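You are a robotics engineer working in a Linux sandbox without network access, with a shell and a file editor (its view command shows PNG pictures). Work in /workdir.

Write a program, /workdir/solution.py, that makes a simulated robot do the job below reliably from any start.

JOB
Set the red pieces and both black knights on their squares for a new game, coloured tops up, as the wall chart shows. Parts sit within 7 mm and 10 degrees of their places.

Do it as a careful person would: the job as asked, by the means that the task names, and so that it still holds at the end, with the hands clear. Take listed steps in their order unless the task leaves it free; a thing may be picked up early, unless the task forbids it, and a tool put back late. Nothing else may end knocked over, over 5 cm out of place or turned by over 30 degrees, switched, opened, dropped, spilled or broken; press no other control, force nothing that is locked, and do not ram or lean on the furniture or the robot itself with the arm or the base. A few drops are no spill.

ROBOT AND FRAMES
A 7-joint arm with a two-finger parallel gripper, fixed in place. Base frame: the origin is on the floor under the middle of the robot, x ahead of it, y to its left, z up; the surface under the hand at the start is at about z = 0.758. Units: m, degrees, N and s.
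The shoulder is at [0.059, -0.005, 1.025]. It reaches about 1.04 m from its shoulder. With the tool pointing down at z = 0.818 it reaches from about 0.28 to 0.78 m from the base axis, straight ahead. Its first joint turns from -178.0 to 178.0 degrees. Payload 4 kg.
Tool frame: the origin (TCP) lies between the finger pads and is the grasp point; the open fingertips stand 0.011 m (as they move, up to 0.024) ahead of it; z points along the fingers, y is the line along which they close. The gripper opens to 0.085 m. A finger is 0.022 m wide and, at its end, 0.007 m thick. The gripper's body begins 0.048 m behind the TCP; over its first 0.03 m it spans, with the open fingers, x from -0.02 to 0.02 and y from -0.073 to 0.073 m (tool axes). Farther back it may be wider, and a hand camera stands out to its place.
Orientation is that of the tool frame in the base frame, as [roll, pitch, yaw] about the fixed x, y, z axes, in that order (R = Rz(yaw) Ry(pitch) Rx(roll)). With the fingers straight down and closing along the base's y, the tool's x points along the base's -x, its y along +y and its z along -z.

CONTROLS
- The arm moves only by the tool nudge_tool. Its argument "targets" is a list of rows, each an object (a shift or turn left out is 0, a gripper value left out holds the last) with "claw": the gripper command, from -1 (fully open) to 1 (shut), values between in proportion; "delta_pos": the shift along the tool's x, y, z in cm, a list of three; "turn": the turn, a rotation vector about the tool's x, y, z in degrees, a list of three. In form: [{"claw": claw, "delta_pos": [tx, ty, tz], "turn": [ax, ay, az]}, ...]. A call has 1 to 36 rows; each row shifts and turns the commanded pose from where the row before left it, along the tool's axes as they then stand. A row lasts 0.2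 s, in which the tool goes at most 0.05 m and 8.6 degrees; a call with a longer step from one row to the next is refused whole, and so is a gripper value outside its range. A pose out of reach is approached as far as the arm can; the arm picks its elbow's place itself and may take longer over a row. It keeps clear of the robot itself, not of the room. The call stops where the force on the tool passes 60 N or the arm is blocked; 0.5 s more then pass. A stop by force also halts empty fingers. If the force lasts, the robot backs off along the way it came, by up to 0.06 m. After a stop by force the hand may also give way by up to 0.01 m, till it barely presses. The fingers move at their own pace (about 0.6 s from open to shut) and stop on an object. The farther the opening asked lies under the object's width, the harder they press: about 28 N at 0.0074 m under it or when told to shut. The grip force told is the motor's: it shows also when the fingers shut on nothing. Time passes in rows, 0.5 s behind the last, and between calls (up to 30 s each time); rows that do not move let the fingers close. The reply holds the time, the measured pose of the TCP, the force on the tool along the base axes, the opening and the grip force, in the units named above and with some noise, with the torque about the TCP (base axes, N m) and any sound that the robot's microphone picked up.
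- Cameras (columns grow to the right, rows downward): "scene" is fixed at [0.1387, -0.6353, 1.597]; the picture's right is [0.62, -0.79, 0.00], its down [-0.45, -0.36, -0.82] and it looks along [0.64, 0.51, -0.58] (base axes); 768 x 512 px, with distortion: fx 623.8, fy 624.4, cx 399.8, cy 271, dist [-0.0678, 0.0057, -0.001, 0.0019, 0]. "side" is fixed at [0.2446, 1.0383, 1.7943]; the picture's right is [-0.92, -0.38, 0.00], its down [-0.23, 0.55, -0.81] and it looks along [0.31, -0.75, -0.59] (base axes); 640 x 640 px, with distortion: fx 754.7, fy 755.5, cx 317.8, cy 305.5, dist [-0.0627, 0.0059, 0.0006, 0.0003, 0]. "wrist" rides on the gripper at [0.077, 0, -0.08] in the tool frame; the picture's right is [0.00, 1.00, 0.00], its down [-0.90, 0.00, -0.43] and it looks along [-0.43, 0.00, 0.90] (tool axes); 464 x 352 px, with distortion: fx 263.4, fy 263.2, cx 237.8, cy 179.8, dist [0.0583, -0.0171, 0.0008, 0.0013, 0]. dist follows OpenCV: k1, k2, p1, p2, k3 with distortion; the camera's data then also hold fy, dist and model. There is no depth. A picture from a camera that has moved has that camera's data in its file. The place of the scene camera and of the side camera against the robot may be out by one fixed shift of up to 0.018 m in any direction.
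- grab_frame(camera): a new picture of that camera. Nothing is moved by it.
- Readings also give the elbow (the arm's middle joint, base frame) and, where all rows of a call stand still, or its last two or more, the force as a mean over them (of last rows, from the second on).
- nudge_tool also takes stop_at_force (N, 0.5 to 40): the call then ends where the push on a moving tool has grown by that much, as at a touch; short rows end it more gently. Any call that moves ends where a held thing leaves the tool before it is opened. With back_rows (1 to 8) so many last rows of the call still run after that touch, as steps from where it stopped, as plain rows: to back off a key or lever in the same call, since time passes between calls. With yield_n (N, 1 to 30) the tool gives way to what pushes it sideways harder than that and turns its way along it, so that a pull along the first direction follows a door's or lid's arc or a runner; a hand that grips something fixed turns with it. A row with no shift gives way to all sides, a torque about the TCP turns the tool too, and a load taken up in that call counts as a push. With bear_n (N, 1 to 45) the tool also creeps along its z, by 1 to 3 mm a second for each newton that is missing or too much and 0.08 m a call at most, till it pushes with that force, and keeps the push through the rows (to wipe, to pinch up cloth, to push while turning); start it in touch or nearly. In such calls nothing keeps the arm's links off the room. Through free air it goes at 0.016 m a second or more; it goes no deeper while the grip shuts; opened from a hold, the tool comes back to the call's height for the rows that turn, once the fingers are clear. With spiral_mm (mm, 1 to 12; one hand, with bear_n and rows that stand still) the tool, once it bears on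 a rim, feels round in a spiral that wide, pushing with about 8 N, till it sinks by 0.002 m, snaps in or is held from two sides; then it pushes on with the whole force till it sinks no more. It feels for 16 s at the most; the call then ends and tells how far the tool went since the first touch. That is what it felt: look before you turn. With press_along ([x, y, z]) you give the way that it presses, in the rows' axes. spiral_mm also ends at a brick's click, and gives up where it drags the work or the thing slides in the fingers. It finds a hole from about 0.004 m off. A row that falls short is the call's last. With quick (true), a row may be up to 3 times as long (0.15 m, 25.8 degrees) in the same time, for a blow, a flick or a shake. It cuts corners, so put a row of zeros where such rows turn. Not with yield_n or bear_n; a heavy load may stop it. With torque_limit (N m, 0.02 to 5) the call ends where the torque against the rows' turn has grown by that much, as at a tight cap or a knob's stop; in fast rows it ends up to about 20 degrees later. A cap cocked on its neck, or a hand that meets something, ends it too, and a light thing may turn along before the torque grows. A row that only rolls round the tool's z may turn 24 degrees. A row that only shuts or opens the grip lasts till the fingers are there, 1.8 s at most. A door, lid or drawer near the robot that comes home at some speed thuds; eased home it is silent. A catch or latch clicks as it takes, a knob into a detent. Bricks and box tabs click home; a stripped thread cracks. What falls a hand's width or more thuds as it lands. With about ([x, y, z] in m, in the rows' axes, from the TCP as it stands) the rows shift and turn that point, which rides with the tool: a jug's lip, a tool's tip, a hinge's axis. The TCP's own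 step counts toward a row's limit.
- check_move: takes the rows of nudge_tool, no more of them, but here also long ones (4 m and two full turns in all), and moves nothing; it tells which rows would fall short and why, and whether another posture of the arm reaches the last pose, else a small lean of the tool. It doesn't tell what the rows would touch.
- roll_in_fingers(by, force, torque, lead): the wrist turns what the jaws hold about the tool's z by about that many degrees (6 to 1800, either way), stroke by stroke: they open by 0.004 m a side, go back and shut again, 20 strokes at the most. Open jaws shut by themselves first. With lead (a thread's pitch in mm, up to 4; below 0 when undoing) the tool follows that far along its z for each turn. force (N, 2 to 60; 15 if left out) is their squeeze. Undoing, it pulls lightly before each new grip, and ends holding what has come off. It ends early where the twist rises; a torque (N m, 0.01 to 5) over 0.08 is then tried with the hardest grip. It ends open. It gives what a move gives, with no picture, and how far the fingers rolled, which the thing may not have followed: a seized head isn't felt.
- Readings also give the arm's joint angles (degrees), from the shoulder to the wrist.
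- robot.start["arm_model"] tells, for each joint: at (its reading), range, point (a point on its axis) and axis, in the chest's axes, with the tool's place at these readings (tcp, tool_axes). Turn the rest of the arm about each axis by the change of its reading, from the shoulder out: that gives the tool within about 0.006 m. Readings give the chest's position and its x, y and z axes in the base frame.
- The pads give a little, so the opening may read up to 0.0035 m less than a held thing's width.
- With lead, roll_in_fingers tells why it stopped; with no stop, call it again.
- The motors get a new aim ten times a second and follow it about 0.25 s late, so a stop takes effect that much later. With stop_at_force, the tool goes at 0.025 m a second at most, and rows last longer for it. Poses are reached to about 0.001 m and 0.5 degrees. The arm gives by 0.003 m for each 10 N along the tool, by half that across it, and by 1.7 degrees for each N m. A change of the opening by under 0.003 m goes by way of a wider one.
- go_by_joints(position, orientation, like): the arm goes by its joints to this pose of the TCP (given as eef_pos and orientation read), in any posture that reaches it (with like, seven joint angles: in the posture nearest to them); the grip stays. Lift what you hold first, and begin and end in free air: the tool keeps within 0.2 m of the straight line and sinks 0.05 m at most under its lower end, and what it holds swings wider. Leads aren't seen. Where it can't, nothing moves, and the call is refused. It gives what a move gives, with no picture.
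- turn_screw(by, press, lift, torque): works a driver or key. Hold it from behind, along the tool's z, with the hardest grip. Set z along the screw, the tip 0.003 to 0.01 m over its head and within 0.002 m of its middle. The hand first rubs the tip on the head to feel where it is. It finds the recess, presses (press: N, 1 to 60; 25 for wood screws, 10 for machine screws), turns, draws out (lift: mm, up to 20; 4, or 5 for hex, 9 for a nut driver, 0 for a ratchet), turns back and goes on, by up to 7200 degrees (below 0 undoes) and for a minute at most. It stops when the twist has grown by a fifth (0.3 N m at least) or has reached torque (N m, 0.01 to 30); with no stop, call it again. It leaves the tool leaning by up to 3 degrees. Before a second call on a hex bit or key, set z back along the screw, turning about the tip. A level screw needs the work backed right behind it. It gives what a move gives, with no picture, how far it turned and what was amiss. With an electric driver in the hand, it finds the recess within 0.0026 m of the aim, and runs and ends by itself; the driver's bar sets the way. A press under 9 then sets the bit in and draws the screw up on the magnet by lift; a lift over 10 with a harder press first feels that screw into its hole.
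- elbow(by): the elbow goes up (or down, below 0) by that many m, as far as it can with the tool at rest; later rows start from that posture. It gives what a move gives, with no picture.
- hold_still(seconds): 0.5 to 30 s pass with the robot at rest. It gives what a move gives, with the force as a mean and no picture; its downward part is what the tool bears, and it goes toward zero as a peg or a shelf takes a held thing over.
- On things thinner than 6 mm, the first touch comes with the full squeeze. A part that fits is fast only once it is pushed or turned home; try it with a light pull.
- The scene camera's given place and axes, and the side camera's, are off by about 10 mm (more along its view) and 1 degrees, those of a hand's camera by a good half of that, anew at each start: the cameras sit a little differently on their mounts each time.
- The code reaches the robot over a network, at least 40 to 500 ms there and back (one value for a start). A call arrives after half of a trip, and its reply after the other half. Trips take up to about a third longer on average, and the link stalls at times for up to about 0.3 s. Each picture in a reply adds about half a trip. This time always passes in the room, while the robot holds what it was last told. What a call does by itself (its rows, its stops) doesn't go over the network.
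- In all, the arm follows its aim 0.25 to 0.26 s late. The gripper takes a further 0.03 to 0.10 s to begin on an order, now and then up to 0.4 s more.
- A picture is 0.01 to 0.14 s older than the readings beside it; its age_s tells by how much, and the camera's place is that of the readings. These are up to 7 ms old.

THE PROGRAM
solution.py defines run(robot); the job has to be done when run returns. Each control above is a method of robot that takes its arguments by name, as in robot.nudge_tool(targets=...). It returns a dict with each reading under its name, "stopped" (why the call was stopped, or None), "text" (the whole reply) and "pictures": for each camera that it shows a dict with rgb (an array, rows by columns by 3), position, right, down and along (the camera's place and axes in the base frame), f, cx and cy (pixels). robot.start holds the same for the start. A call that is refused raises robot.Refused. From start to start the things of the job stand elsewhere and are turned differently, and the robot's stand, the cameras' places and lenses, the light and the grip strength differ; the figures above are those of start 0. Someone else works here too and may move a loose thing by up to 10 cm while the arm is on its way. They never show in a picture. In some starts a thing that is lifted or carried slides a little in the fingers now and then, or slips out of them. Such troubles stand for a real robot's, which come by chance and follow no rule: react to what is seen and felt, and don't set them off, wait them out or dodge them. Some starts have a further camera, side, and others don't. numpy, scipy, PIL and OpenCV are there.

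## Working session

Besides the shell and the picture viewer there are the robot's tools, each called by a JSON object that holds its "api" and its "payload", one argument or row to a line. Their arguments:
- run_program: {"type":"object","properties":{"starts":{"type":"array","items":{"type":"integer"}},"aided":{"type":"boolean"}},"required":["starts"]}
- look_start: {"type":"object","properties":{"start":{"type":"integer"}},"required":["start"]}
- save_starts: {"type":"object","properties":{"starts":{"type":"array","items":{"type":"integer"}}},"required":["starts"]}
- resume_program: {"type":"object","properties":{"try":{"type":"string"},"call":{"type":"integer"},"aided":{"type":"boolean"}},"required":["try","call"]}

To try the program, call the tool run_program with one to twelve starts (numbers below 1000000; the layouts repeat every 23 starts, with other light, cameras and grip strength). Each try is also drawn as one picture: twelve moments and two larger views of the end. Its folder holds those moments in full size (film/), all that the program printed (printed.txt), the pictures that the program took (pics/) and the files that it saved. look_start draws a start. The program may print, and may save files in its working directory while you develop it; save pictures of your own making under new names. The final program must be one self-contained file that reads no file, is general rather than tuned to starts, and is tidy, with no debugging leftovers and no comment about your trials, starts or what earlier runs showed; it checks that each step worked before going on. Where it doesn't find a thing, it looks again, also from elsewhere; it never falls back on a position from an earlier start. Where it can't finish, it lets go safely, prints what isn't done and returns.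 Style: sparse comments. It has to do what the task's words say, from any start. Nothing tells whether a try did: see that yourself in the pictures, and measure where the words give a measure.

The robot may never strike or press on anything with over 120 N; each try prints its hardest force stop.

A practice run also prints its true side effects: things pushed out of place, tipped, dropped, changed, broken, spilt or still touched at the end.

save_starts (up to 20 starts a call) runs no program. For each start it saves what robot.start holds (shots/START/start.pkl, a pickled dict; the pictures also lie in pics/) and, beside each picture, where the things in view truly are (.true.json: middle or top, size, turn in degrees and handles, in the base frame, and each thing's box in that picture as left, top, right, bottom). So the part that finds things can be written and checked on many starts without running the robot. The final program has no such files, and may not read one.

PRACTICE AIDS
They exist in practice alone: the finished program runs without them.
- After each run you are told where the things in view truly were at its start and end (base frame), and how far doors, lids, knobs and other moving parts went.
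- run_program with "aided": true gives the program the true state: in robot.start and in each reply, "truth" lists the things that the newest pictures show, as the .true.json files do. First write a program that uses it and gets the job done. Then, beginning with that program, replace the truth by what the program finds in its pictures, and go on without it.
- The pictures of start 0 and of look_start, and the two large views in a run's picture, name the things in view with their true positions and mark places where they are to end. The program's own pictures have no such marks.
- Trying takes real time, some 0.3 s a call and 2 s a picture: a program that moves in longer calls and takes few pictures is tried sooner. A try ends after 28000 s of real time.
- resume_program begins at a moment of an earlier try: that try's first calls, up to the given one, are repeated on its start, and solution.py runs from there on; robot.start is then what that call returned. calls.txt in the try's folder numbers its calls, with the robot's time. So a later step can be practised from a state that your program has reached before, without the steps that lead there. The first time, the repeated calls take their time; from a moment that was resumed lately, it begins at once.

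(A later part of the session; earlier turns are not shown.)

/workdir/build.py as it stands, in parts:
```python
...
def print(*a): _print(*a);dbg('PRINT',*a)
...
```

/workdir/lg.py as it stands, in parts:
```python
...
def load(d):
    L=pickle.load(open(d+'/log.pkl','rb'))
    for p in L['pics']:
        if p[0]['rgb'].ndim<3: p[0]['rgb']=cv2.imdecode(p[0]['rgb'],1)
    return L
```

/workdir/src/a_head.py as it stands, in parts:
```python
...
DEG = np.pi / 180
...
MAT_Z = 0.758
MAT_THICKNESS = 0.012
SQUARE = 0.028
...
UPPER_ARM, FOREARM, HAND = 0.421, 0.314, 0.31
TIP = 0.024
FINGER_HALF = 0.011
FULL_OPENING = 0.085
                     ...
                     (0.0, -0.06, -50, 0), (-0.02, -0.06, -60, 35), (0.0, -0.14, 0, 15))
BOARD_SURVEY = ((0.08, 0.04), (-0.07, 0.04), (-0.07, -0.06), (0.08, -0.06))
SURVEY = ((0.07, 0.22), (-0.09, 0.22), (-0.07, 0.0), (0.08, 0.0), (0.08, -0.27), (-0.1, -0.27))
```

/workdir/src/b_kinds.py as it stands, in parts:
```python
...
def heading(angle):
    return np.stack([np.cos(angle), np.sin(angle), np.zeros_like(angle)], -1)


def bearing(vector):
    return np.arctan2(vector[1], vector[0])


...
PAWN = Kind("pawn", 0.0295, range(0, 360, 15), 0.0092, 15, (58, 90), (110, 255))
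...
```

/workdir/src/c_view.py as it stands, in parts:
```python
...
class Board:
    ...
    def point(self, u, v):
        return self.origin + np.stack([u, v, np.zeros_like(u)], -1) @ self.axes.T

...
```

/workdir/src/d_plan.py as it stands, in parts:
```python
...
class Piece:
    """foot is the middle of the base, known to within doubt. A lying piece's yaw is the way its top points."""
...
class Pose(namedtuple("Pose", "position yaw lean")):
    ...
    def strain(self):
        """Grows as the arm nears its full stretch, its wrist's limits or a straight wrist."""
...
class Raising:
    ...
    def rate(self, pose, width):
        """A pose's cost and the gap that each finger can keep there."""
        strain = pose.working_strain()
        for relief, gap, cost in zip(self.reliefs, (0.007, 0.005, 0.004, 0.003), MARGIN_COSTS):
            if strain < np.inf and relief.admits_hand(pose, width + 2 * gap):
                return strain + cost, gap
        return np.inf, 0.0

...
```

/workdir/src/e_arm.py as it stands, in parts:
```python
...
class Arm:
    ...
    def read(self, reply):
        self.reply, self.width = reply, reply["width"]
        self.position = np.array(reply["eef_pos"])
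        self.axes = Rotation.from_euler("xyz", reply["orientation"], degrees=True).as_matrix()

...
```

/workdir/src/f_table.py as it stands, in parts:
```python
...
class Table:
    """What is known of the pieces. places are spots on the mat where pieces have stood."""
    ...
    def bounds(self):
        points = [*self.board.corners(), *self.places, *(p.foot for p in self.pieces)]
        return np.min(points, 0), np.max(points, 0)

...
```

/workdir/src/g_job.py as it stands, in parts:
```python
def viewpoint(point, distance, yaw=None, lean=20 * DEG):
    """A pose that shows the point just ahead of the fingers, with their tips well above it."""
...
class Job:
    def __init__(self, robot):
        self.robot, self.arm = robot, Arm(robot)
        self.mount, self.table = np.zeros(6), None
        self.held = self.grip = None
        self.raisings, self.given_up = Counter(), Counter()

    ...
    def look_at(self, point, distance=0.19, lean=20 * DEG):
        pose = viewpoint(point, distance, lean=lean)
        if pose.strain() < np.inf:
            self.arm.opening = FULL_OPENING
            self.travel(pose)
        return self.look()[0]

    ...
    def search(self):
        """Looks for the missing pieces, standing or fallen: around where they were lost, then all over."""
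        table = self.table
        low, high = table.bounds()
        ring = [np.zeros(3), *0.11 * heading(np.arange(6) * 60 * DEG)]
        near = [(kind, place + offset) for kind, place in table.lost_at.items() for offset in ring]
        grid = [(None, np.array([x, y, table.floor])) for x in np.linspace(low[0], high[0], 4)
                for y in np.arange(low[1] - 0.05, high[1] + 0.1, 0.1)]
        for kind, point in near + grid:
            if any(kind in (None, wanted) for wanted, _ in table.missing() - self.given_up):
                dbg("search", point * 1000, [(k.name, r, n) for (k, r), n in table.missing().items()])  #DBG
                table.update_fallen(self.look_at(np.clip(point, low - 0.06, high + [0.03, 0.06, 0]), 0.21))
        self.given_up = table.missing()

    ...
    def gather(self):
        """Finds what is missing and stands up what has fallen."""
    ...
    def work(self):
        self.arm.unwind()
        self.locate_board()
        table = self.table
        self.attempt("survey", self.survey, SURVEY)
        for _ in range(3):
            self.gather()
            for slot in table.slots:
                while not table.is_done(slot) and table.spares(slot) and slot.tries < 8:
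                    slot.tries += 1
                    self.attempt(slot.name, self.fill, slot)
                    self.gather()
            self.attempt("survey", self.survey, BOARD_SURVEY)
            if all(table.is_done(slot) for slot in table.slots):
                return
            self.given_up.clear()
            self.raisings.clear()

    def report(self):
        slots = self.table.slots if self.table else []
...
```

```bash
cd /workdir && cat src/d_plan.py
```

```text
@dataclass(eq=False)
class Piece:
    """foot is the middle of the base, known to within doubt. A lying piece's yaw is the way its top points."""

    kind: Kind
    foot: np.ndarray
    yaw: float
    lying: bool = False
    votes: float = 0.0
    seen: int = 0
    doubt: float = np.inf

    @property
    def red(self):
        return self.votes > 0

    @property
    def axis(self):
        return heading(self.yaw) if self.lying else UP

    @property
    def top(self):
        return self.foot + self.axis * self.kind.height

    @property
    def middle(self):
        return (self.foot + self.top) / 2

    @property
    def ground(self):
        return self.foot[2] - self.lying * self.kind.rest

    def shadow(self):
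        """The outline from above, and its height."""
        if self.lying:
            side = heading(self.yaw + 90 * DEG) * self.kind.girth / 2
            outline = np.array([self.foot - side, self.foot + side, self.top + side, self.top - side])
            return outline[:, :2], self.ground + self.kind.span(self.kind.faces[0])[0]
        return self.foot[:2] + self.kind.corners @ turn(UP * self.yaw)[:2, :2].T, self.top[2]

    def gap_to(self, point):
        return segment_distance(point, self.foot, self.top) - self.kind.rest


class Pose(namedtuple("Pose", "position yaw lean")):
    """The fingers close level; the camera's side of the hand, which they lean towards, faces yaw."""

    @property
    def axes(self):
        cy, sy, cl, sl = np.cos(self.yaw), np.sin(self.yaw), np.cos(self.lean), np.sin(self.lean)
        return np.array([[cy * cl, sy, cy * sl], [sy * cl, -cy, sy * sl], [sl, 0, -cl]])

    def shifted(self, by):
        return Pose(self.position + by, self.yaw, self.lean)

    def strain(self):
        """Grows as the arm nears its full stretch, its wrist's limits or a straight wrist."""
        pointing = self.axes[:, 2]
        arm = self.position - HAND * pointing - SHOULDER
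        length, twist = np.linalg.norm(arm), self.yaw - bearing(arm)
        if not 0.3 < length < 0.727 or abs(twist) > 125 * DEG:
            return np.inf
        dip = np.arccos((length ** 2 + FOREARM ** 2 - UPPER_ARM ** 2) / (2 * length * FOREARM))
        slope = np.arcsin(arm[2] / length) - dip
        along, under = (heading(bearing(arm)) * np.cos(a) + UP * np.sin(a) for a in (slope, slope - 90 * DEG))
        bend = np.arcsin(under @ pointing) / DEG
        if bend < 8 or along @ pointing < np.cos(110 * DEG):
            return np.inf
        return max(length - 0.70, 0) / 0.02 + max(22 - bend, 0) / 10 + 0.3 * twist ** 2

    def working_strain(self):
        return max(self.strain(), self.shifted(UP * 0.06).strain())


def pose_at(tips, yaw, lean):
    return Pose(tips - TIP * (heading(yaw) * np.sin(lean) - UP * np.cos(lean)), wrap(yaw), lean)


class Relief:
    """A map of heights, with every thing widened by a margin; shadows cover each other, the known floor first."""

    CELL, UNKNOWN_HEIGHT = 0.0005, 0.05

    def __init__(self, shadows, margin):
        known, floor = shadows[0]
        self.corner = known.min(0) - 0.002
        self.size = np.ceil((known.max(0) + 0.002 - self.corner) / self.CELL).astype(int)
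        heights = np.full(self.size[::-1], floor + self.UNKNOWN_HEIGHT, np.float32)
        for outline, z in shadows:
            cells = np.round((outline - self.corner) / self.CELL * 16).astype(np.int32)
            cv2.fillConvexPoly(heights, cells, float(z), shift=4)
        size = 2 * round(margin / self.CELL) + 1
        self.heights = cv2.dilate(heights, cv2.getStructuringElement(cv2.MORPH_ELLIPSE, (size, size)))

    def at(self, points):
        cells = np.clip(np.round((points[..., :2] - self.corner) / self.CELL).astype(int), 0, self.size - 1)
        return self.heights[cells[..., 1], cells[..., 0]]

    def lift(self, points):
        """How far a set of points has to rise to be clear."""
        return (self.at(points) - points[..., 2]).max(-1) + 0.0015

    def admits_hand(self, pose, opening):
        return self.lift(pose.position + hand_points(opening) @ pose.axes.T) <= 0

    def admits_piece(self, piece):
        outline = piece.shadow()[0]
        shares = np.linspace(0, 1, 4)[:, None, None]
        return self.at(outline + shares * (np.roll(outline, 1, 0) - outline)).max() < piece.ground + 0.003


def box_points(half_width, sides, ends, step):
    """Points on the front and the flanks of a box in the hand's axes; ends count back from the tips."""
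    x, y, back = (np.linspace(a, b, max(round((b - a) / step), 1) + 1)
                  for a, b in ((-half_width, half_width), sides, ends))
    points = np.stack(np.meshgrid(x, y, TIP - back), -1).reshape(-1, 3)
    return points[(abs(points[:, 0]) > half_width - 1e-6) | (points[:, 2] > TIP - ends[0] - 1e-6)]


FINGER = np.concatenate([box_points(FINGER_HALF, (0, 0.0073), (0, 0.04), 0.0037),
                         box_points(0.0075, (0.0108, 0.0145), (0.006, 0.042), 0.0037),
                         box_points(0.015, (0, 0.032), (0.04, 0.066), 0.01),
                         box_points(0.02, (0, 0.056), (0.066, 0.125), 0.014)])
BODY = np.concatenate([box_points(0.024, (-0.018, 0.018), (0.085, 0.135), 0.016) + [0.085, 0, 0],
                       box_points(0.055, (-0.045, 0.045), (0.125, 0.28), 0.018)])


def hand_points(opening):
    finger = FINGER + [0, opening / 2, 0]
    return np.concatenate([finger, finger * [1, -1, 1], BODY])


Goal = namedtuple("Goal", "piece cost")
Grip = namedtuple("Grip", "pick place goal width gap release_gap cost")

LEANS = np.arange(0, 36, 5) * DEG
SHIFTS = np.arange(-0.006, 0.0061, 0.002)
DEPTHS = np.array([0.020, 0.017, 0.014, 0.012, 0.010, 0.008, 0.0065, 0.005])
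DEPTH_COSTS = np.array([0, 0.3, 0.8, 1.4, 2.2, 3.5, 5, 8])
MARGINS = np.array([0.005, 0.0035, 0.0025, 0.0015])
MARGIN_COSTS = np.array([0, 0.6, 1.8, 5])
PICK_GAPS = np.array([0.005, 0.004, 0.003, 0.002])
RELEASE_GAPS = np.array([0.003, 0.0025, 0.002, 0.002])


def grip_pose(piece, direction, lean, shift, depth):
    """The fingers close along direction (in the piece's axes), shifted along their width."""
    yaw = piece.yaw + direction - 90 * DEG
    middle = piece.kind.span(direction)[1] * heading(yaw + 90 * DEG)
    return pose_at(piece.top + middle + shift * (heading(yaw) + UP * np.tan(lean)) - UP * depth, yaw, lean)


def rate_grips(goals, directions, reliefs, gaps, placing):
    """The cost of every grip by lean, shift and depth, and the goal, direction and margin that give it."""
    shape = (len(LEANS), len(SHIFTS), len(DEPTHS))
    best, choice = np.full(shape, np.inf), np.zeros(shape + (3,), int)
    hands = [hand_points(goals[0].piece.kind.span(directions[0])[0] + 2 * gap) for gap in gaps]
    for g, goal in enumerate(goals):
        margins = [m for m, relief in enumerate(reliefs) if not placing or relief.admits_piece(goal.piece)]
        for (d, direction), (i, lean) in product(enumerate(directions), enumerate(LEANS)):
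            pose = grip_pose(goal.piece, direction, lean, 0, 0)
            strain = pose.working_strain()
            along = SHIFTS[:, None, None] * (heading(pose.yaw) + UP * np.tan(lean))
            for m in margins:
                cost = goal.cost + strain + MARGIN_COSTS[m]
                if cost < best[i].max():
                    deepest = -reliefs[m].lift(pose.position + hands[m] @ pose.axes.T + along)
                    better = (deepest[:, None] >= DEPTHS) & (cost < best[i])
                    best[i][better], choice[i][better] = cost, (g, d, m)
    return best, choice


def plan_grip(piece, goals, shadows):
    """The best grip that both takes a standing piece and sets it on one of the goals; None if there is none."""
    kind, reliefs = piece.kind, [Relief(shadows, margin) for margin in MARGINS]
    lean, shift, depth = np.meshgrid(LEANS, SHIFTS, DEPTHS, indexing="ij")
    held = np.minimum(depth, (FINGER_HALF + shift / np.cos(lean)) / np.maximum(np.sin(lean), 1e-3))
    own = np.interp(-held, -DEPTHS, DEPTH_COSTS) + (abs(lean - 12 * DEG) / (22 * DEG)) ** 2 + (shift / 0.005) ** 2
    grips = []
    for first in np.unique(np.round(np.r_[kind.faces, kind.faces + np.pi] / DEG) % round(kind.symmetry / DEG)):
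        directions = np.arange(first * DEG, 2 * np.pi - 1e-6, kind.symmetry)
        width = kind.span(directions[0])[0]
        pick, picks = rate_grips([Goal(piece, 0)], directions, reliefs, PICK_GAPS, False)
        if pick.min() == np.inf:
            continue
        place, places = rate_grips(goals, directions, reliefs, RELEASE_GAPS, True)
        total = pick + place + own + (width - 2 * kind.rest) / 0.003
        at = np.unravel_index(total.argmin(), total.shape)
        if total[at] < np.inf:
            (_, d0, m0), (g, d1, m1), how = picks[at], places[at], (lean[at], shift[at], depth[at])
            goal = goals[g].piece
            grips.append(Grip(grip_pose(piece, directions[d0], *how), grip_pose(goal, directions[d1], *how),
                              goal, width, PICK_GAPS[m0], RELEASE_GAPS[m1], total[at]))
    return min(grips, key=lambda grip: grip.cost, default=None)


def goals_near(kind, foot, yaw):
    """The place itself, and slightly shifted or turned stand-ins for where room is short."""
    shifts = [(0, 0), (0.0015, 0), (-0.0015, 0), (0, 0.002), (0, -0.002)]
    turns = [0] if kind is PAWN else [0, 3 * DEG, -3 * DEG]
    return [Goal(Piece(kind, foot + [x, y, 0], yaw + by), 1.0 * bool(x or y) + 1.2 * bool(by))
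            for (x, y), by in product(shifts, turns)]


class Raising:
    """Plans how to stand a fallen piece up on a free spot, by turning the hand a right angle about its jaws.

    Where no such turn is in reach, the piece is first laid on a free spot from which one is.
    """

    # The hand's yaw from the way the top points, its lean, and the tips' shift along their width.
    TURNING = [(0, lean * DEG, 0) for lean in (-25, -30, -35)] + [(np.pi, lean * DEG, 0) for lean in (55, 60, 65)]
    CARRYING = list(product(np.arange(4) * 90 * DEG, np.array([0, 15, 30]) * DEG, (0, -0.006, 0.006)))
    YAWS = np.arange(-180, 180, 20) * DEG

    def __init__(self, kind, spots, shadows):
        self.kind, self.spots = kind, spots
        self.reliefs = [Relief(shadows, margin) for margin in MARGINS]
        self.landings = {hold: self.landing(hold) for hold in self.TURNING}

    def straddle(self, piece, hold):
        """The pose and the width of a hold with the tips just over the ground."""
        turned, lean, shift = hold
        tips = piece.top - 0.017 * piece.axis if hold in self.TURNING else piece.middle
        tips = np.r_[tips[:2], piece.ground + 0.0025 + FINGER_HALF * abs(np.sin(lean))]
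        width = self.kind.height if abs(np.sin(turned)) > 0.5 else self.kind.girth
        return pose_at(tips + shift * heading(piece.yaw + turned), piece.yaw + turned, lean), width

    def rate(self, pose, width):
        """A pose's cost and the gap that each finger can keep there."""
        strain = pose.working_strain()
        for relief, gap, cost in zip(self.reliefs, (0.007, 0.005, 0.004, 0.003), MARGIN_COSTS):
            if strain < np.inf and relief.admits_hand(pose, width + 2 * gap):
                return strain + cost, gap
        return np.inf, 0.0

    def landing(self, hold):
        """The cost, gap, pose and goal of the best way to set down what was taken with a turning hold."""
        lying = Piece(self.kind, np.zeros(3), 0.0, True)
        pick, width = self.straddle(lying, hold)
        foot = -pick.position @ pick.axes
        options = []
        for spot, yaw in product(self.spots, self.YAWS):
            place = Pose(spot, yaw, pick.lean + np.cos(hold[0]) * 90 * DEG)
            place = place.shifted(-place.axes @ foot)
            options.append((*self.rate(place, width), place, Piece(self.kind, spot, yaw)))
        return min(options, key=lambda option: option[0])

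    def turning(self, piece):
        grips = []
        for hold, (landing_cost, release_gap, place, goal) in self.landings.items():
            pick, width = self.straddle(piece, hold)
            cost, gap = self.rate(pick, width)
            grips.append(Grip(pick, place, goal, width, gap, release_gap, cost + landing_cost))
        return min(grips, key=lambda grip: grip.cost)

    def carrying(self, piece):
        goals = [Piece(self.kind, spot + UP * self.kind.rest - heading(yaw) * self.kind.height / 2, yaw, True)
                 for spot, yaw in product(self.spots, self.YAWS)]
        board = max(spot[2] for spot in self.spots)
        goals = [Goal(goal, self.turning(goal).cost + (goal.ground < board - 0.005))
                 for goal in goals if self.reliefs[0].admits_piece(goal)]
        goals = sorted(goals, key=lambda goal: goal.cost)[:30]
        for hold in self.CARRYING:
            pick, width = self.straddle(piece, hold)
            cost, gap = self.rate(pick, width)
            cost += abs(hold[2]) / 0.003 + (width > self.kind.girth)
            for goal in goals if cost < np.inf else ():
                place = self.straddle(goal.piece, hold)[0]
                place_cost, release_gap = self.rate(place, width)
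                yield Grip(pick, place, goal.piece, width, gap, release_gap, cost + place_cost + goal.cost)

    def plan(self, piece):
        grip = self.turning(piece)
        if grip.cost > 6:
            grip = min([grip._replace(cost=grip.cost - 4), *self.carrying(piece)], key=lambda grip: grip.cost)
        return grip if grip.cost < np.inf else None
```

```bash
cd /workdir && grep -n "^==" runs/019_start909/dbg.txt | tail -40; cat runs/019_start909/printed.txt; cat dev_desk.py; cat build.py; cat show.py lg.py
```

```text
106:== raise rook 161.5
127:== B1 205.3
150:== G1 239.4
180:== A8 282.0
203:== A7 312.1
233:== B8 354.7
257:== B7 390.4
287:== C8 431.2
310:== C7 463.0
328:== C7 490.1
352:== D7 524.9
376:== D8 560.1
399:== E7 593.3
424:== E8 629.8
448:== F8 663.8
458:== F8 675.0
468:== F8 684.9
478:== F8 694.9
488:== F8 704.8
498:== F8 714.7
508:== F8 724.6
518:== F8 734.7
528:== F7 744.6
551:== G8 780.1
574:== G7 811.4
598:== H8 846.5
621:== H7 879.2
685:== raise pawn 953.0
C7: stopped in row 17: the held thing left the tool; the commanded pose is now the measured one
F8: the bishop is no longer where it was
F8: the bishop is no longer where it was
F8: the bishop is no longer where it was
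F8: the bishop is no longer where it was
F8: the bishop is no longer where it was
F8: the bishop is no longer where it was
F8: the bishop is no longer where it was
F8: the bishop is no longer where it was
H7: stopped in row 15: the held thing left the tool; the commanded pose is now the measured one
fallen pawn: stopped in row 12: the held thing left the tool; the commanded pose is now the measured one
Not done: bishop on F8, pawn on H7

def topple(job,kind,red,spot,yaw,lean=45):
    t=job.table;arm=job.arm
    piece=[p for p in t.pieces if p.kind is kind and (p.votes>0)==red and not t.on_board(p.foot)][0]
    job.confirm(piece)
    g=plan_grip(piece,[Goal(Piece(kind,t.board.square(4,5),0.0),0)],t.shadows(piece))
    job.pick(piece,g)
    foot=(piece.foot-g.pick.position)@g.pick.axes
    ps=[]
    for y in range(-120,121,10):
        for sg in (-1,1):
            p=Pose(spot,y*DEG,g.pick.lean+sg*lean*DEG);p=p.shifted(UP*0.014-p.axes@foot)
            ps.append((p.working_strain()+abs(wrap((y-yaw+90*(1+sg))*DEG))*2,p))
    p=min(ps,key=lambda a:a[0])[1];dbg('topple',p)
    job.travel(p.shifted(UP*0.07));arm.move((p,0.01))
    arm.set_opening(0.04);job.held=None;arm.rest(8);job.rise()

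def to_desk(job,kind,spot):
    t=job.table;arm=job.arm
    piece=[p for p in t.pieces if p.kind is kind and p.red and not t.on_board(p.foot)][0]
    job.confirm(piece)
    g=plan_grip(piece,[Goal(Piece(kind,np.r_[spot[:2],t.floor],0.0),0)],t.shadows(piece)[:1]+[(np.array([[-1,-1],[1,-1],[1,1],[-1,1.]]),t.floor)]+t.shadows(piece)[1:])
    job.pick(piece,g);job.travel(job.hover(g.place));arm.descend(g.place.shifted(-UP*0.01),feel=0.015);arm.rest()
    dbg('desk dz',(arm.position[2]-g.place.position[2])*1000)
    arm.set_opening(0.028);job.held=None;job.rise()
_sv=Job.survey;_once=[]
def _survey(self,spots):
    _sv(self,spots)
    if not _once:
        _once.append(1);f=self.table.floor
        to_desk(self,BISHOP,np.array([0.465,-0.04,f]))
        topple(self,ROOK,True,np.array([0.45,0.1,f-0.012]),100,35)
        self.table.lost_at[BISHOP]=np.array([0.52,-0.04,f]);self.table.lost_at[ROOK]=np.array([0.47,0.08,f])
Job.survey=_survey
import glob,sys,re
s=''.join(open(f).read() for f in sorted(glob.glob('/workdir/src/*.py')))
if 'final' in sys.argv:
    s=''.join(l for l in s.splitlines(True) if '#DBG' not in l)
else:
    s+='''

np.set_printoptions(precision=1,suppress=True,linewidth=200)
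_LOG=[];_J=[]
def dbg(*a): _LOG.append(' '.join(str(x) for x in a).replace('np.float64','').replace('array',''))
_run=run
_print=print
def print(*a): _print(*a);dbg('PRINT',*a)
_init=Job.__init__
def _i(self,robot): _init(self,robot);_J.append(self)
Job.__init__=_i
_pic=Job.picture
_P=[]
def _p(self):
    p=_pic(self);_P.append((p,{k:v for k,v in self.arm.reply.items() if k!='pictures'},self.arm.pose,self.held.kind.name if self.held else None));dbg('   pic',len(_P)-1);return p
Job.picture=_p
def run(robot):
    import pickle
    try: _run(robot)
    finally:
        open('dbg.txt','w').write('\\n'.join(_LOG))
        j=_J[0]
        pickle.dump({'mount':j.mount,'board':j.table and np.r_[j.table.board.origin,j.table.board.yaw],'pieces':j.table and [(p.kind.name,p.foot,p.yaw,p.lying,p.votes) for p in j.table.pieces],'pics':[(dict(p,rgb=cv2.imencode('.png',p['rgb'])[1]),r,tuple(q),h) for p,r,q,h in _P]},open('log.pkl','wb'))
'''
for a in sys.argv[1:]:
    if a.endswith('.py'): s+=open(a).read()
open('/workdir/solution.py','w').write(s)
import pickle,sys,cv2,numpy as np
import lg;L=lg.load(sys.argv[1])
crop='crop' in sys.argv
ks=[int(a) for a in sys.argv[2:] if a!='crop']
ims=[]
for k in ks:
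    im=L['pics'][k][0]['rgb'][:,:,::-1].copy()
    if crop: im=cv2.resize(im[150:350,140:340],None,fx=2,fy=2,interpolation=cv2.INTER_CUBIC)
    cv2.putText(im,str(k),(5,18),0,0.6,(255,255,255),2);ims.append(im)
n=4 if crop else 3
while len(ims)%n and len(ims)>n: ims.append(ims[0]*0)
cv2.imwrite('v/a.png',np.vstack([np.hstack(ims[i:i+n]) for i in range(0,len(ims),n)]))
import pickle,cv2
def load(d):
    L=pickle.load(open(d+'/log.pkl','rb'))
    for p in L['pics']:
        if p[0]['rgb'].ndim<3: p[0]['rgb']=cv2.imdecode(p[0]['rgb'],1)
    return L
```

```bash
cd /workdir && sed -n '448,468p;621,800p' runs/019_start909/dbg.txt | grep -v "   rows.*j \[.*\]  $" | cut -c1-230
```

```text
== F8 663.8
   pic 101
gone bishop [470.  -40.3 745.8]
PRINT F8: the bishop is no longer where it was
   pic 102
== F8 675.0
   pic 103
gone bishop [464.9 -40.5 745.8]
PRINT F8: the bishop is no longer where it was
   pic 104
== F8 684.9
== H7 879.2
   pic 137
  plan [542.7 -74.7 757.8] score 3.4 depth 0.021 lean 10 yaw -2>-45 gaps 0.005 0.0025 goal [601.  129.6 776.8] 0 False 10
   pic 138
  hover shift [0.5 0.2 0. ] 4.9 True
  gripped 0.0182 of 0.0184 28.6
   rows 19 miss [-22.8 -74.1   0.7] [  3.    0.1 -15.9] w 0.0099 j [19.2, 34.2, 13.1, 97.6, -2.0, 40.8, -36.2] stopped in row 15: the held thing left the tool; the commanded pose is now the measured one 
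PRINT H7: stopped in row 15: the held thing left the tool; the commanded pose is now the measured one
   pic 139
search [571.6  59.1 757.8] [('pawn', True, 1)]
   pic 140
search [681.6  59.1 757.8] [('pawn', True, 1)]
   pic 141
search [626.6 154.4 757.8] [('pawn', True, 1)]
   pic 142
search [516.6 154.4 757.8] [('pawn', True, 1)]
   pic 143
search [461.6  59.1 757.8] [('pawn', True, 1)]
   pic 144
search [516.6 -36.2 757.8] [('pawn', True, 1)]
   pic 145
search [626.6 -36.2 757.8] [('pawn', True, 1)]
   pic 146
search [ 467.7 -204.7  757.8] [('pawn', True, 1)]
   pic 147
search [ 467.7 -104.7  757.8] [('pawn', True, 1)]
   pic 148
search [467.7  -4.7 757.8] [('pawn', True, 1)]
   pic 149
search [467.7  95.3 757.8] [('pawn', True, 1)]
   pic 150
search [467.7 195.3 757.8] [('pawn', True, 1)]
   pic 151
search [467.7 295.3 757.8] [('pawn', True, 1)]
   pic 152
search [467.7 395.3 757.8] [('pawn', True, 1)]
   pic 153
search [ 587.5 -204.7  757.8] [('pawn', True, 1)]
   pic 154
fallen pawn [571.1 -43.8 767. ] -28 1.05
== raise pawn 953.0
   pic 155
  plan [558.9 -36.1 767. ] score 0.6 depth 0.000 lean -35 yaw -27>60 gaps 0.007 0.007 goal [827.1 -12.8 757.8] 60 False 55
  gripped 0.0185 of 0.0184 35.8
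   pic 156
   rows 31 miss [-0.2 -0.9 43.8] [-0.  -0.2 -0.1] w 0.0084 j [-33.7, 78.3, -40.5, 44.8, -18.2, 56.5, 95.4] stopped in row 12: the held thing left the tool; the commanded pose is now the measured one 
PRINT fallen pawn: stopped in row 12: the held thing left the tool; the commanded pose is now the measured one
   pic 157
search [817.  -30.2 757.8] [('pawn', True, 1)]
   pic 158
search [927.  -30.2 757.8] [('pawn', True, 1)]
   pic 159
search [872.   65.1 757.8] [('pawn', True, 1)]
   pic 160
search [762.   65.1 757.8] [('pawn', True, 1)]
   pic 161
search [707.  -30.2 757.8] [('pawn', True, 1)]
   pic 162
search [ 762.  -125.5  757.8] [('pawn', True, 1)]
   pic 163
search [ 872.  -125.5  757.8] [('pawn', True, 1)]
   pic 164
search [ 466.4 -204.7  757.8] [('pawn', True, 1)]
   pic 165
search [ 466.4 -104.7  757.8] [('pawn', True, 1)]
   pic 166
search [466.4  -4.7 757.8] [('pawn', True, 1)]
   pic 167
search [466.4  95.3 757.8] [('pawn', True, 1)]
   pic 168
search [466.4 195.3 757.8] [('pawn', True, 1)]
   pic 169
search [466.4 295.3 757.8] [('pawn', True, 1)]
   pic 170
search [466.4 395.3 757.8] [('pawn', True, 1)]
   pic 171
search [ 586.7 -204.7  757.8] [('pawn', True, 1)]
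   pic 172
search [ 586.7 -104.7  757.8] [('pawn', True, 1)]
   pic 173
search [586.7  -4.7 757.8] [('pawn', True, 1)]
   pic 174
search [586.7  95.3 757.8] [('pawn', True, 1)]
   pic 175
search [586.7 195.3 757.8] [('pawn', True, 1)]
   pic 176
search [586.7 295.3 757.8] [('pawn', True, 1)]
   pic 177
search [586.7 395.3 757.8] [('pawn', True, 1)]
   pic 178
search [ 706.9 -204.7  757.8] [('pawn', True, 1)]
   pic 179
search [ 706.9 -104.7  757.8] [('pawn', True, 1)]
   pic 180
search [706.9  -4.7 757.8] [('pawn', True, 1)]
   pic 181
search [706.9  95.3 757.8] [('pawn', True, 1)]
   pic 182
search [706.9 195.3 757.8] [('pawn', True, 1)]
   pic 183
search [706.9 295.3 757.8] [('pawn', True, 1)]
   pic 184
search [706.9 395.3 757.8] [('pawn', True, 1)]
   pic 185
search [ 827.1 -204.7  757.8] [('pawn', True, 1)]
   pic 186
search [ 827.1 -104.7  757.8] [('pawn', True, 1)]
   pic 187
search [827.1  -4.7 757.8] [('pawn', True, 1)]
   pic 188
search [827.1  95.3 757.8] [('pawn', True, 1)]
   pic 189
search [827.1 195.3 757.8] [('pawn', True, 1)]
   pic 190
```

View /workdir/runs/019_start909/film.png

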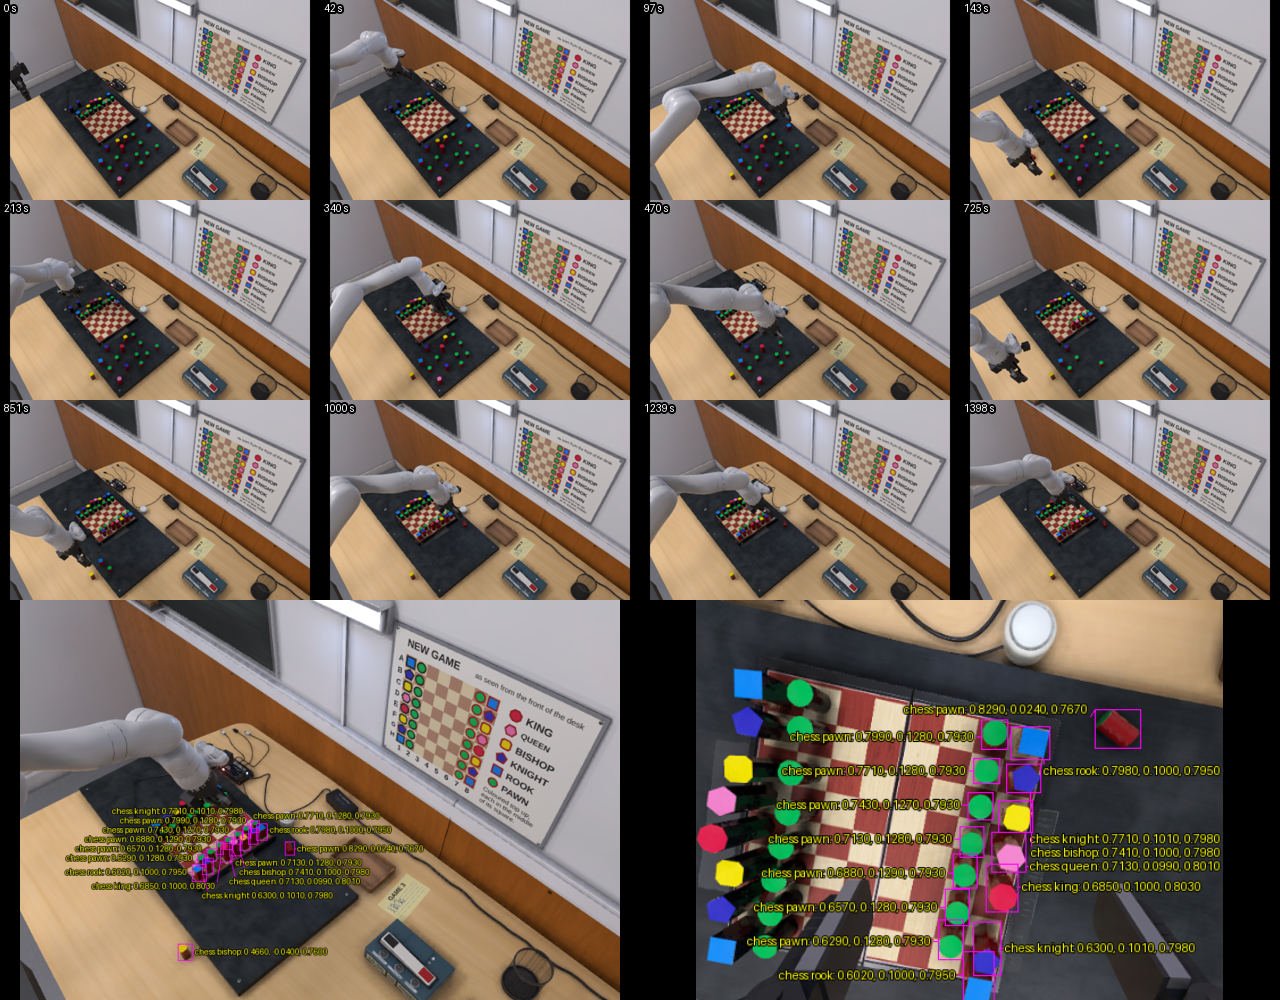

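```bash
cd /workdir && python3 show.py runs/019_start909 155 156 157 158 159 160 161 188 189
```

```text
(no output)
```

View /workdir/v/a.png

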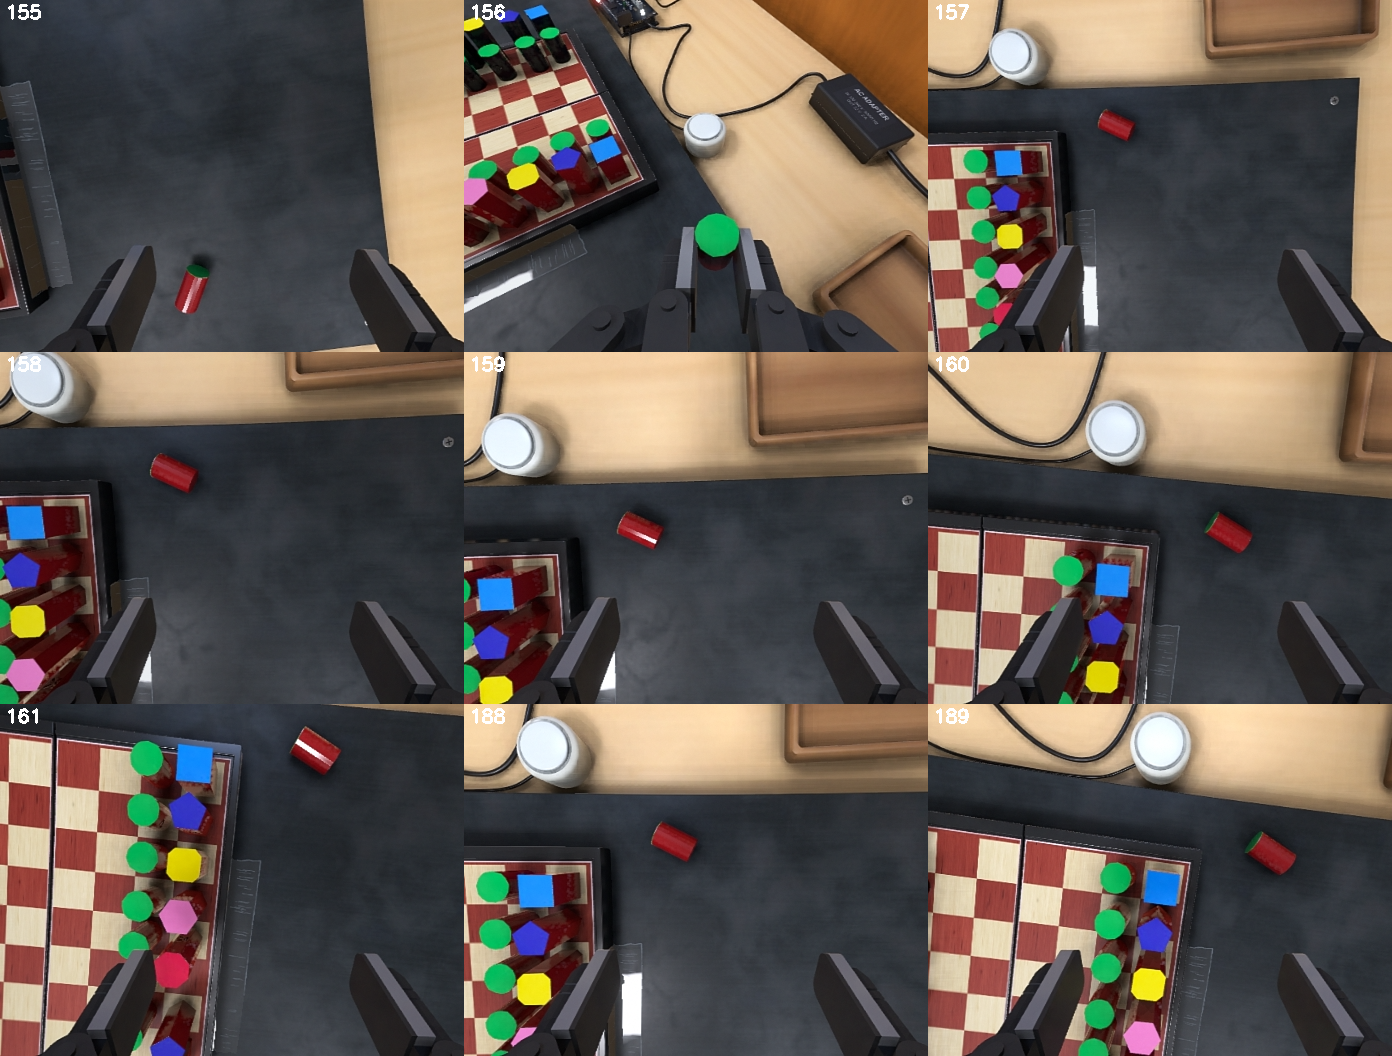

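```bash
cd /workdir && cat dev_resume.py; grep -n "held thing\|left the tool" runs/019_start909/calls.txt | cut -c1-200; wc -l runs/019_start909/calls.txt; awk '$0 ~ /9[5-9][0-9]\.[0-9]/' runs/019_start909/calls.txt | cut -c1-160 | tail -30; cat summ.py
```

```text
def _locate(self):
    self.mount=np.array([-0.0014324496547267233, -0.0032568740761293393, 0.0010766784561318454, 0.005946896096911207, -0.0031458484458218527, -0.0044105927547315425]);self.table=Table(Board(*[0.7000607757172579, 0.14940283350431027, 0.777224789708515, -0.0041093081935942456]))
    self.table.places=[np.array([x,y,self.table.floor]) for x,y in [(0.583,-0.052),(0.832,-0.071),(0.67,-0.144),(0.54,-0.078),(0.737,-0.086),(0.522,-0.19)]]
Job.locate_board=_locate
def _work(self):
    self.arm.unwind();self.locate_board();self.survey(SURVEY);self.gather()
Job.work=_work
736 runs/019_start909/calls.txt
488 953.0 s nudge_tool
489 953.4 s grab_frame
490 956.7 s nudge_tool
491 957.2 s grab_frame
492 962.8 s nudge_tool
493 967.6 s nudge_tool
494 969.3 s nudge_tool
495 976.5 s nudge_tool
496 976.9 s grab_frame
497 980.5 s nudge_tool
498 981.9 s nudge_tool
499 984.0 s nudge_tool
500 986.0 s nudge_tool
501 990.4 s nudge_tool
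502 990.8 s grab_frame
503 993.2 s nudge_tool
504 993.7 s grab_frame
505 996.5 s nudge_tool
506 997.0 s grab_frame
import sys,re,numpy as np
for d in sys.argv[1:]:
    print('#####',d);out=''
    L=open(d+'/dbg.txt').read().split('\n');pic=0
    for l in L:
        l=re.sub(r'\s+',' ',l).strip().replace('[ ','[').replace(' ]',']').replace(' 0.]',']')
        if l.startswith('pic'): pic=l.split()[1]
        elif l.startswith('=='): out+='\n'+l.split()[1]+f'@{int(pic)+1}'
        elif l.startswith('plan'): m=re.search(r'score (\S+) depth (\S+) lean (\S+) yaw (\S+)',l);out+=f' s{m[1]} d{float(m[2])*1000:.0f} l{m[3]} {m[4]}'
        elif l.startswith('down'): out+=' D'+l[5:]
        elif l.startswith('touch'): out+=' dz'+l[9:]
        elif l.startswith('after'): out+=' A'+l[6:].replace(' True','')
        elif l.startswith(('PRINT','gone','calib','!')): out+=' <'+l[:170]+'>'
    print(out)
    J=np.array([eval(re.search(r' j (\[.*?\])',l).group(1)) for l in L if ' j [' in l]);print(J.min(0),J.max(0))
```

```bash
cd /workdir && python3 - <<'E'
import re
def sub(f,a,b):
    s=open(f).read(); assert s.count(a)==1,(f,a); open(f,'w').write(s.replace(a,b))
sub('src/a_head.py','MAT_THICKNESS = 0.012','MAT_THICKNESS = 0.018')
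sub('src/a_head.py','TIP = 0.024\n','VIEWING_REACH = 0.92\nTIP = 0.024\n')
sub('src/g_job.py','''        pose = viewpoint(point, distance, lean=lean)
        if pose.strain() < np.inf:''','''        beyond = max(np.hypot(*point[:2]) - VIEWING_REACH, 0)
        pose = viewpoint(point - beyond * heading(bearing(point)), distance, lean=lean)
        if pose.strain() < np.inf:''')
sub('src/g_job.py','''        """Looks for the missing pieces, standing or fallen: around where they were lost, then all over."""
        table = self.table
        low, high = table.bounds()
        ring = [np.zeros(3), *0.11 * heading(np.arange(6) * 60 * DEG)]
        near = [(kind, place + offset) for kind, place in table.lost_at.items() for offset in ring]
        grid = [(None, np.array([x, y, table.floor])) for x in np.linspace(low[0], high[0], 4)
                for y in np.arange(low[1] - 0.05, high[1] + 0.1, 0.1)]
''','''        """Looks for the missing pieces, standing or fallen: around where they were lost, then all over.

        A fallen piece's top only shows from the side it points to, so each round looks from other places.
        """
        table, phase = self.table, self.round / ROUNDS
        low, high = table.bounds()
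        ring = [np.zeros(3), *0.11 * heading((np.arange(6) + phase) * 60 * DEG)]
        near = [(kind, place + offset) for kind, place in table.lost_at.items() for offset in ring]
        grid = [(None, np.array([x, y, table.floor])) for x in np.linspace(low[0] - 0.06 * phase, high[0] + 0.09, 5)
                for y in np.arange(low[1] - 0.05 - 0.1 * phase, high[1] + 0.1, 0.1)]
''')
sub('src/g_job.py','high + [0.03, 0.06, 0]','high + [0.09, 0.06, 0]')
sub('src/g_job.py','for _ in range(3):\n            self.gather()','for self.round in range(ROUNDS):\n            self.gather()')
sub('src/g_job.py','self.raisings, self.given_up = Counter(), Counter()','self.round, self.raisings, self.given_up = 0, Counter(), Counter()')
sub('src/a_head.py','BOARD_SURVEY =','ROUNDS = 3\nBOARD_SURVEY =')
sub('src/d_plan.py','''            options.append((*self.rate(place, width), place, Piece(self.kind, spot, yaw)))
''','''            cost, gap = self.rate(place, width)
            remoteness = max(np.hypot(*spot[:2]) - 0.76, 0) / 0.04
            options.append((cost + remoteness, gap, place, Piece(self.kind, spot, yaw)))
''')
E
python3 - <<'E'
import sys;sys.path.insert(0,'/workdir')
import lg,numpy as np
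L=lg.load('/workdir/runs/019_start909');print(repr(L['mount']),repr(L['board']))
for p in L['pics'][8:14]: print(p[2])
E
grep -n "  plan" runs/019_start909/dbg.txt | cut -c1-60
```

```text
array([-0.00640657, -0.00542132, -0.00038576, -0.00192689, -0.00387808,
       -0.01123767]) array([0.69891959, 0.19955417, 0.7768213 , 0.00169398])
(array([0.71057872, 0.38533792, 0.9344441 ]), np.float64(0.5347386593419969), np.float64(0.3490658503988659))
(array([0.55502499, 0.37848016, 0.9344441 ]), np.float64(0.652759482404839), np.float64(0.3490658503988659))
(array([0.5653398 , 0.17714757, 0.9344441 ]), np.float64(0.3371659574768709), np.float64(0.3490658503988659))
(array([0.71400388, 0.1816585 , 0.9344441 ]), np.float64(0.2709337239166097), np.float64(0.3490658503988659))
(array([ 0.71232308, -0.06375627,  0.9344441 ]), np.float64(-0.09742781767561291), np.float64(0.3490658503988659))
(array([ 0.5325739 , -0.06186901,  0.9344441 ]), np.float64(-0.13017885524248984), np.float64(0.3490658503988659))
109:  plan [448.8 107.9 755.3] score 1.6 depth 0.002 lean -3
130:  plan [637.6 385.5 757.8] score 5.9 depth 0.013 lean 25
153:  plan [584.2 374.2 757.8] score 4.4 depth 0.008 lean 5 
183:  plan [796.8 221.3 776.8] score 0.2 depth 0.020 lean 20
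206:  plan [ 779.1 -130.5  757.8] score 3.4 depth 0.022 lean
236:  plan [ 605.1 -120.9  757.8] score 0.9 depth 0.021 lean
260:  plan [735.7   1.4 757.8] score 2.6 depth 0.022 lean 15
290:  plan [694.1   8.3 757.8] score 0.1 depth 0.020 lean 10
313:  plan [731.6 -62.3 757.8] score 2.6 depth 0.022 lean 15
331:  plan [730.1  12.5 757.8] score 2.6 depth 0.022 lean 15
355:  plan [ 717.8 -129.5  757.8] score 0.0 depth 0.020 lean
379:  plan [ 542.7 -154.8  757.8] score 1.5 depth 0.015 lean
402:  plan [ 677.9 -100.6  757.8] score 0.0 depth 0.020 lean
427:  plan [647.1 -30.3 757.8] score 0.3 depth 0.017 lean 10
531:  plan [ 664.9 -150.2  757.8] score 0.0 depth 0.020 lean
554:  plan [592.9  24.1 757.8] score 0.7 depth 0.020 lean 10
577:  plan [598.6 -51.5 757.8] score 2.0 depth 0.022 lean 15
601:  plan [532.  -18.  757.8] score 0.1 depth 0.020 lean 10
624:  plan [542.7 -74.7 757.8] score 3.4 depth 0.021 lean 10
688:  plan [558.9 -36.1 767. ] score 0.6 depth 0.000 lean -3
```

```bash
cd /workdir && python3 - <<'E'
def sub(f,a,b):
    s=open(f).read(); assert s.count(a)==1,(f,a); open(f,'w').write(s.replace(a,b))
sub('src/g_job.py','for self.round in range(ROUNDS):\n            self.gather()','while self.round < ROUNDS:\n            self.gather()')
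sub('src/g_job.py','            self.raisings.clear()\n','            self.raisings.clear()\n            self.round += 1\n')
E
cat > dev_resume19.py <<'E'
def _locate(self):
    self.mount=np.array([-0.00640657, -0.00542132, -0.00038576, -0.00192689, -0.00387808,-0.01123767]);self.table=Table(Board(*[0.69891959, 0.19955417, 0.7768213 , 0.00169398]))
    self.table.places=[np.array([x/1000,y/1000,self.table.floor]) for x,y in [(637.6,385.5),(584,374),(779,-130),(605,-121),(735,1),(694,8),(731,-62),(718,-129),(543,-155),(678,-100),(647,-30),(665,-150),(593,24),(598,-51),(532,-18),(543,-75),(827,-13)]]
    self.table.lost_at[PAWN]=np.array([0.817,-0.03,self.table.floor])
Job.locate_board=_locate
E
python3 build.py dev_resume19.py
```

```text
(no output)
```

{"api": "resume_program", "payload": {
  "try": "019_start909",
  "call": 500
}}

```text
start 909: the program ran to its end; ended at 2084 s after 597 calls; force stops 0; side effects: none; picture: runs/020_start909/film.png
truly, at the start (base frame, m): chess pawn middle [0.733, -0.062, 0.773], turned -100.0 degrees; chess pawn middle [0.544, -0.074, 0.773], turned 94.0 degrees; chess pawn middle [0.78, -0.13, 0.773], turned 137.0 degrees; chess pawn middle [0.719, -0.129, 0.773], turned -83.0 degrees; chess pawn middle [0.666, -0.15, 0.773], turned 14.0 degrees; chess pawn middle [0.6, -0.051, 0.773], turned 142.0 degrees; chess pawn middle [0.679, -0.1, 0.773], turned -153.0 degrees; chess pawn middle [0.737, 0.002, 0.773], turned -2.0 degrees; chess rook middle [0.828, -0.012, 0.775], turned 74.0 degrees; chess knight middle [0.607, -0.121, 0.778], turned -115.0 degrees; chess bishop middle [0.695, 0.009, 0.778], turned 162.0 degrees; chess queen middle [0.544, -0.155, 0.781], turned -139.0 degrees;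 chess king middle [0.648, -0.03, 0.783], turned 103.0 degrees; chess bishop middle [0.654, 0.017, 0.778], turned 70.0 degrees; chess knight middle [0.594, 0.025, 0.778], turned -42.0 degrees; chess rook middle [0.533, -0.018, 0.775], turned -114.0 degrees
truly, at the end (base frame, m): chess pawn middle [0.741, 0.128, 0.793], turned -139.0 degrees; chess pawn middle [0.602, 0.128, 0.793], turned 120.0 degrees; chess pawn middle [0.799, 0.129, 0.793], turned 88.0 degrees; chess pawn middle [0.716, 0.127, 0.793], turned -105.0 degrees; chess pawn middle [0.658, 0.126, 0.793], turned -23.0 degrees; chess pawn middle [0.631, 0.129, 0.793], turned 64.0 degrees; chess pawn middle [0.686, 0.127, 0.793], turned -87.0 degrees; chess pawn middle [0.771, 0.129, 0.793], turned -36.0 degrees; chess rook middle [0.556, 0.134, 0.767], turned -174.0 degrees; chess knight middle [0.772, 0.1, 0.798], turned -91.0 degrees; chess bishop middle [0.742, 0.1, 0.798], turned 180.0 degrees; chess queen middle [0.713, 0.1, 0.801], turned -90.0 degrees; chess king middle [0.686, 0.099, 0.803], turned 89.0 degrees; chess bishop middle [0.66, 0.1, 0.798], turned 90.0 degrees; chess knight middle [0.631, 0.101, 0.798], turned -18.0 degrees; chess rook middle [0.798, 0.097, 0.795], turned -90.0 degrees
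fallen rook: stopped in row 23: the held thing left the tool; the commanded pose is now the measured one
Not done: rook on H8
```

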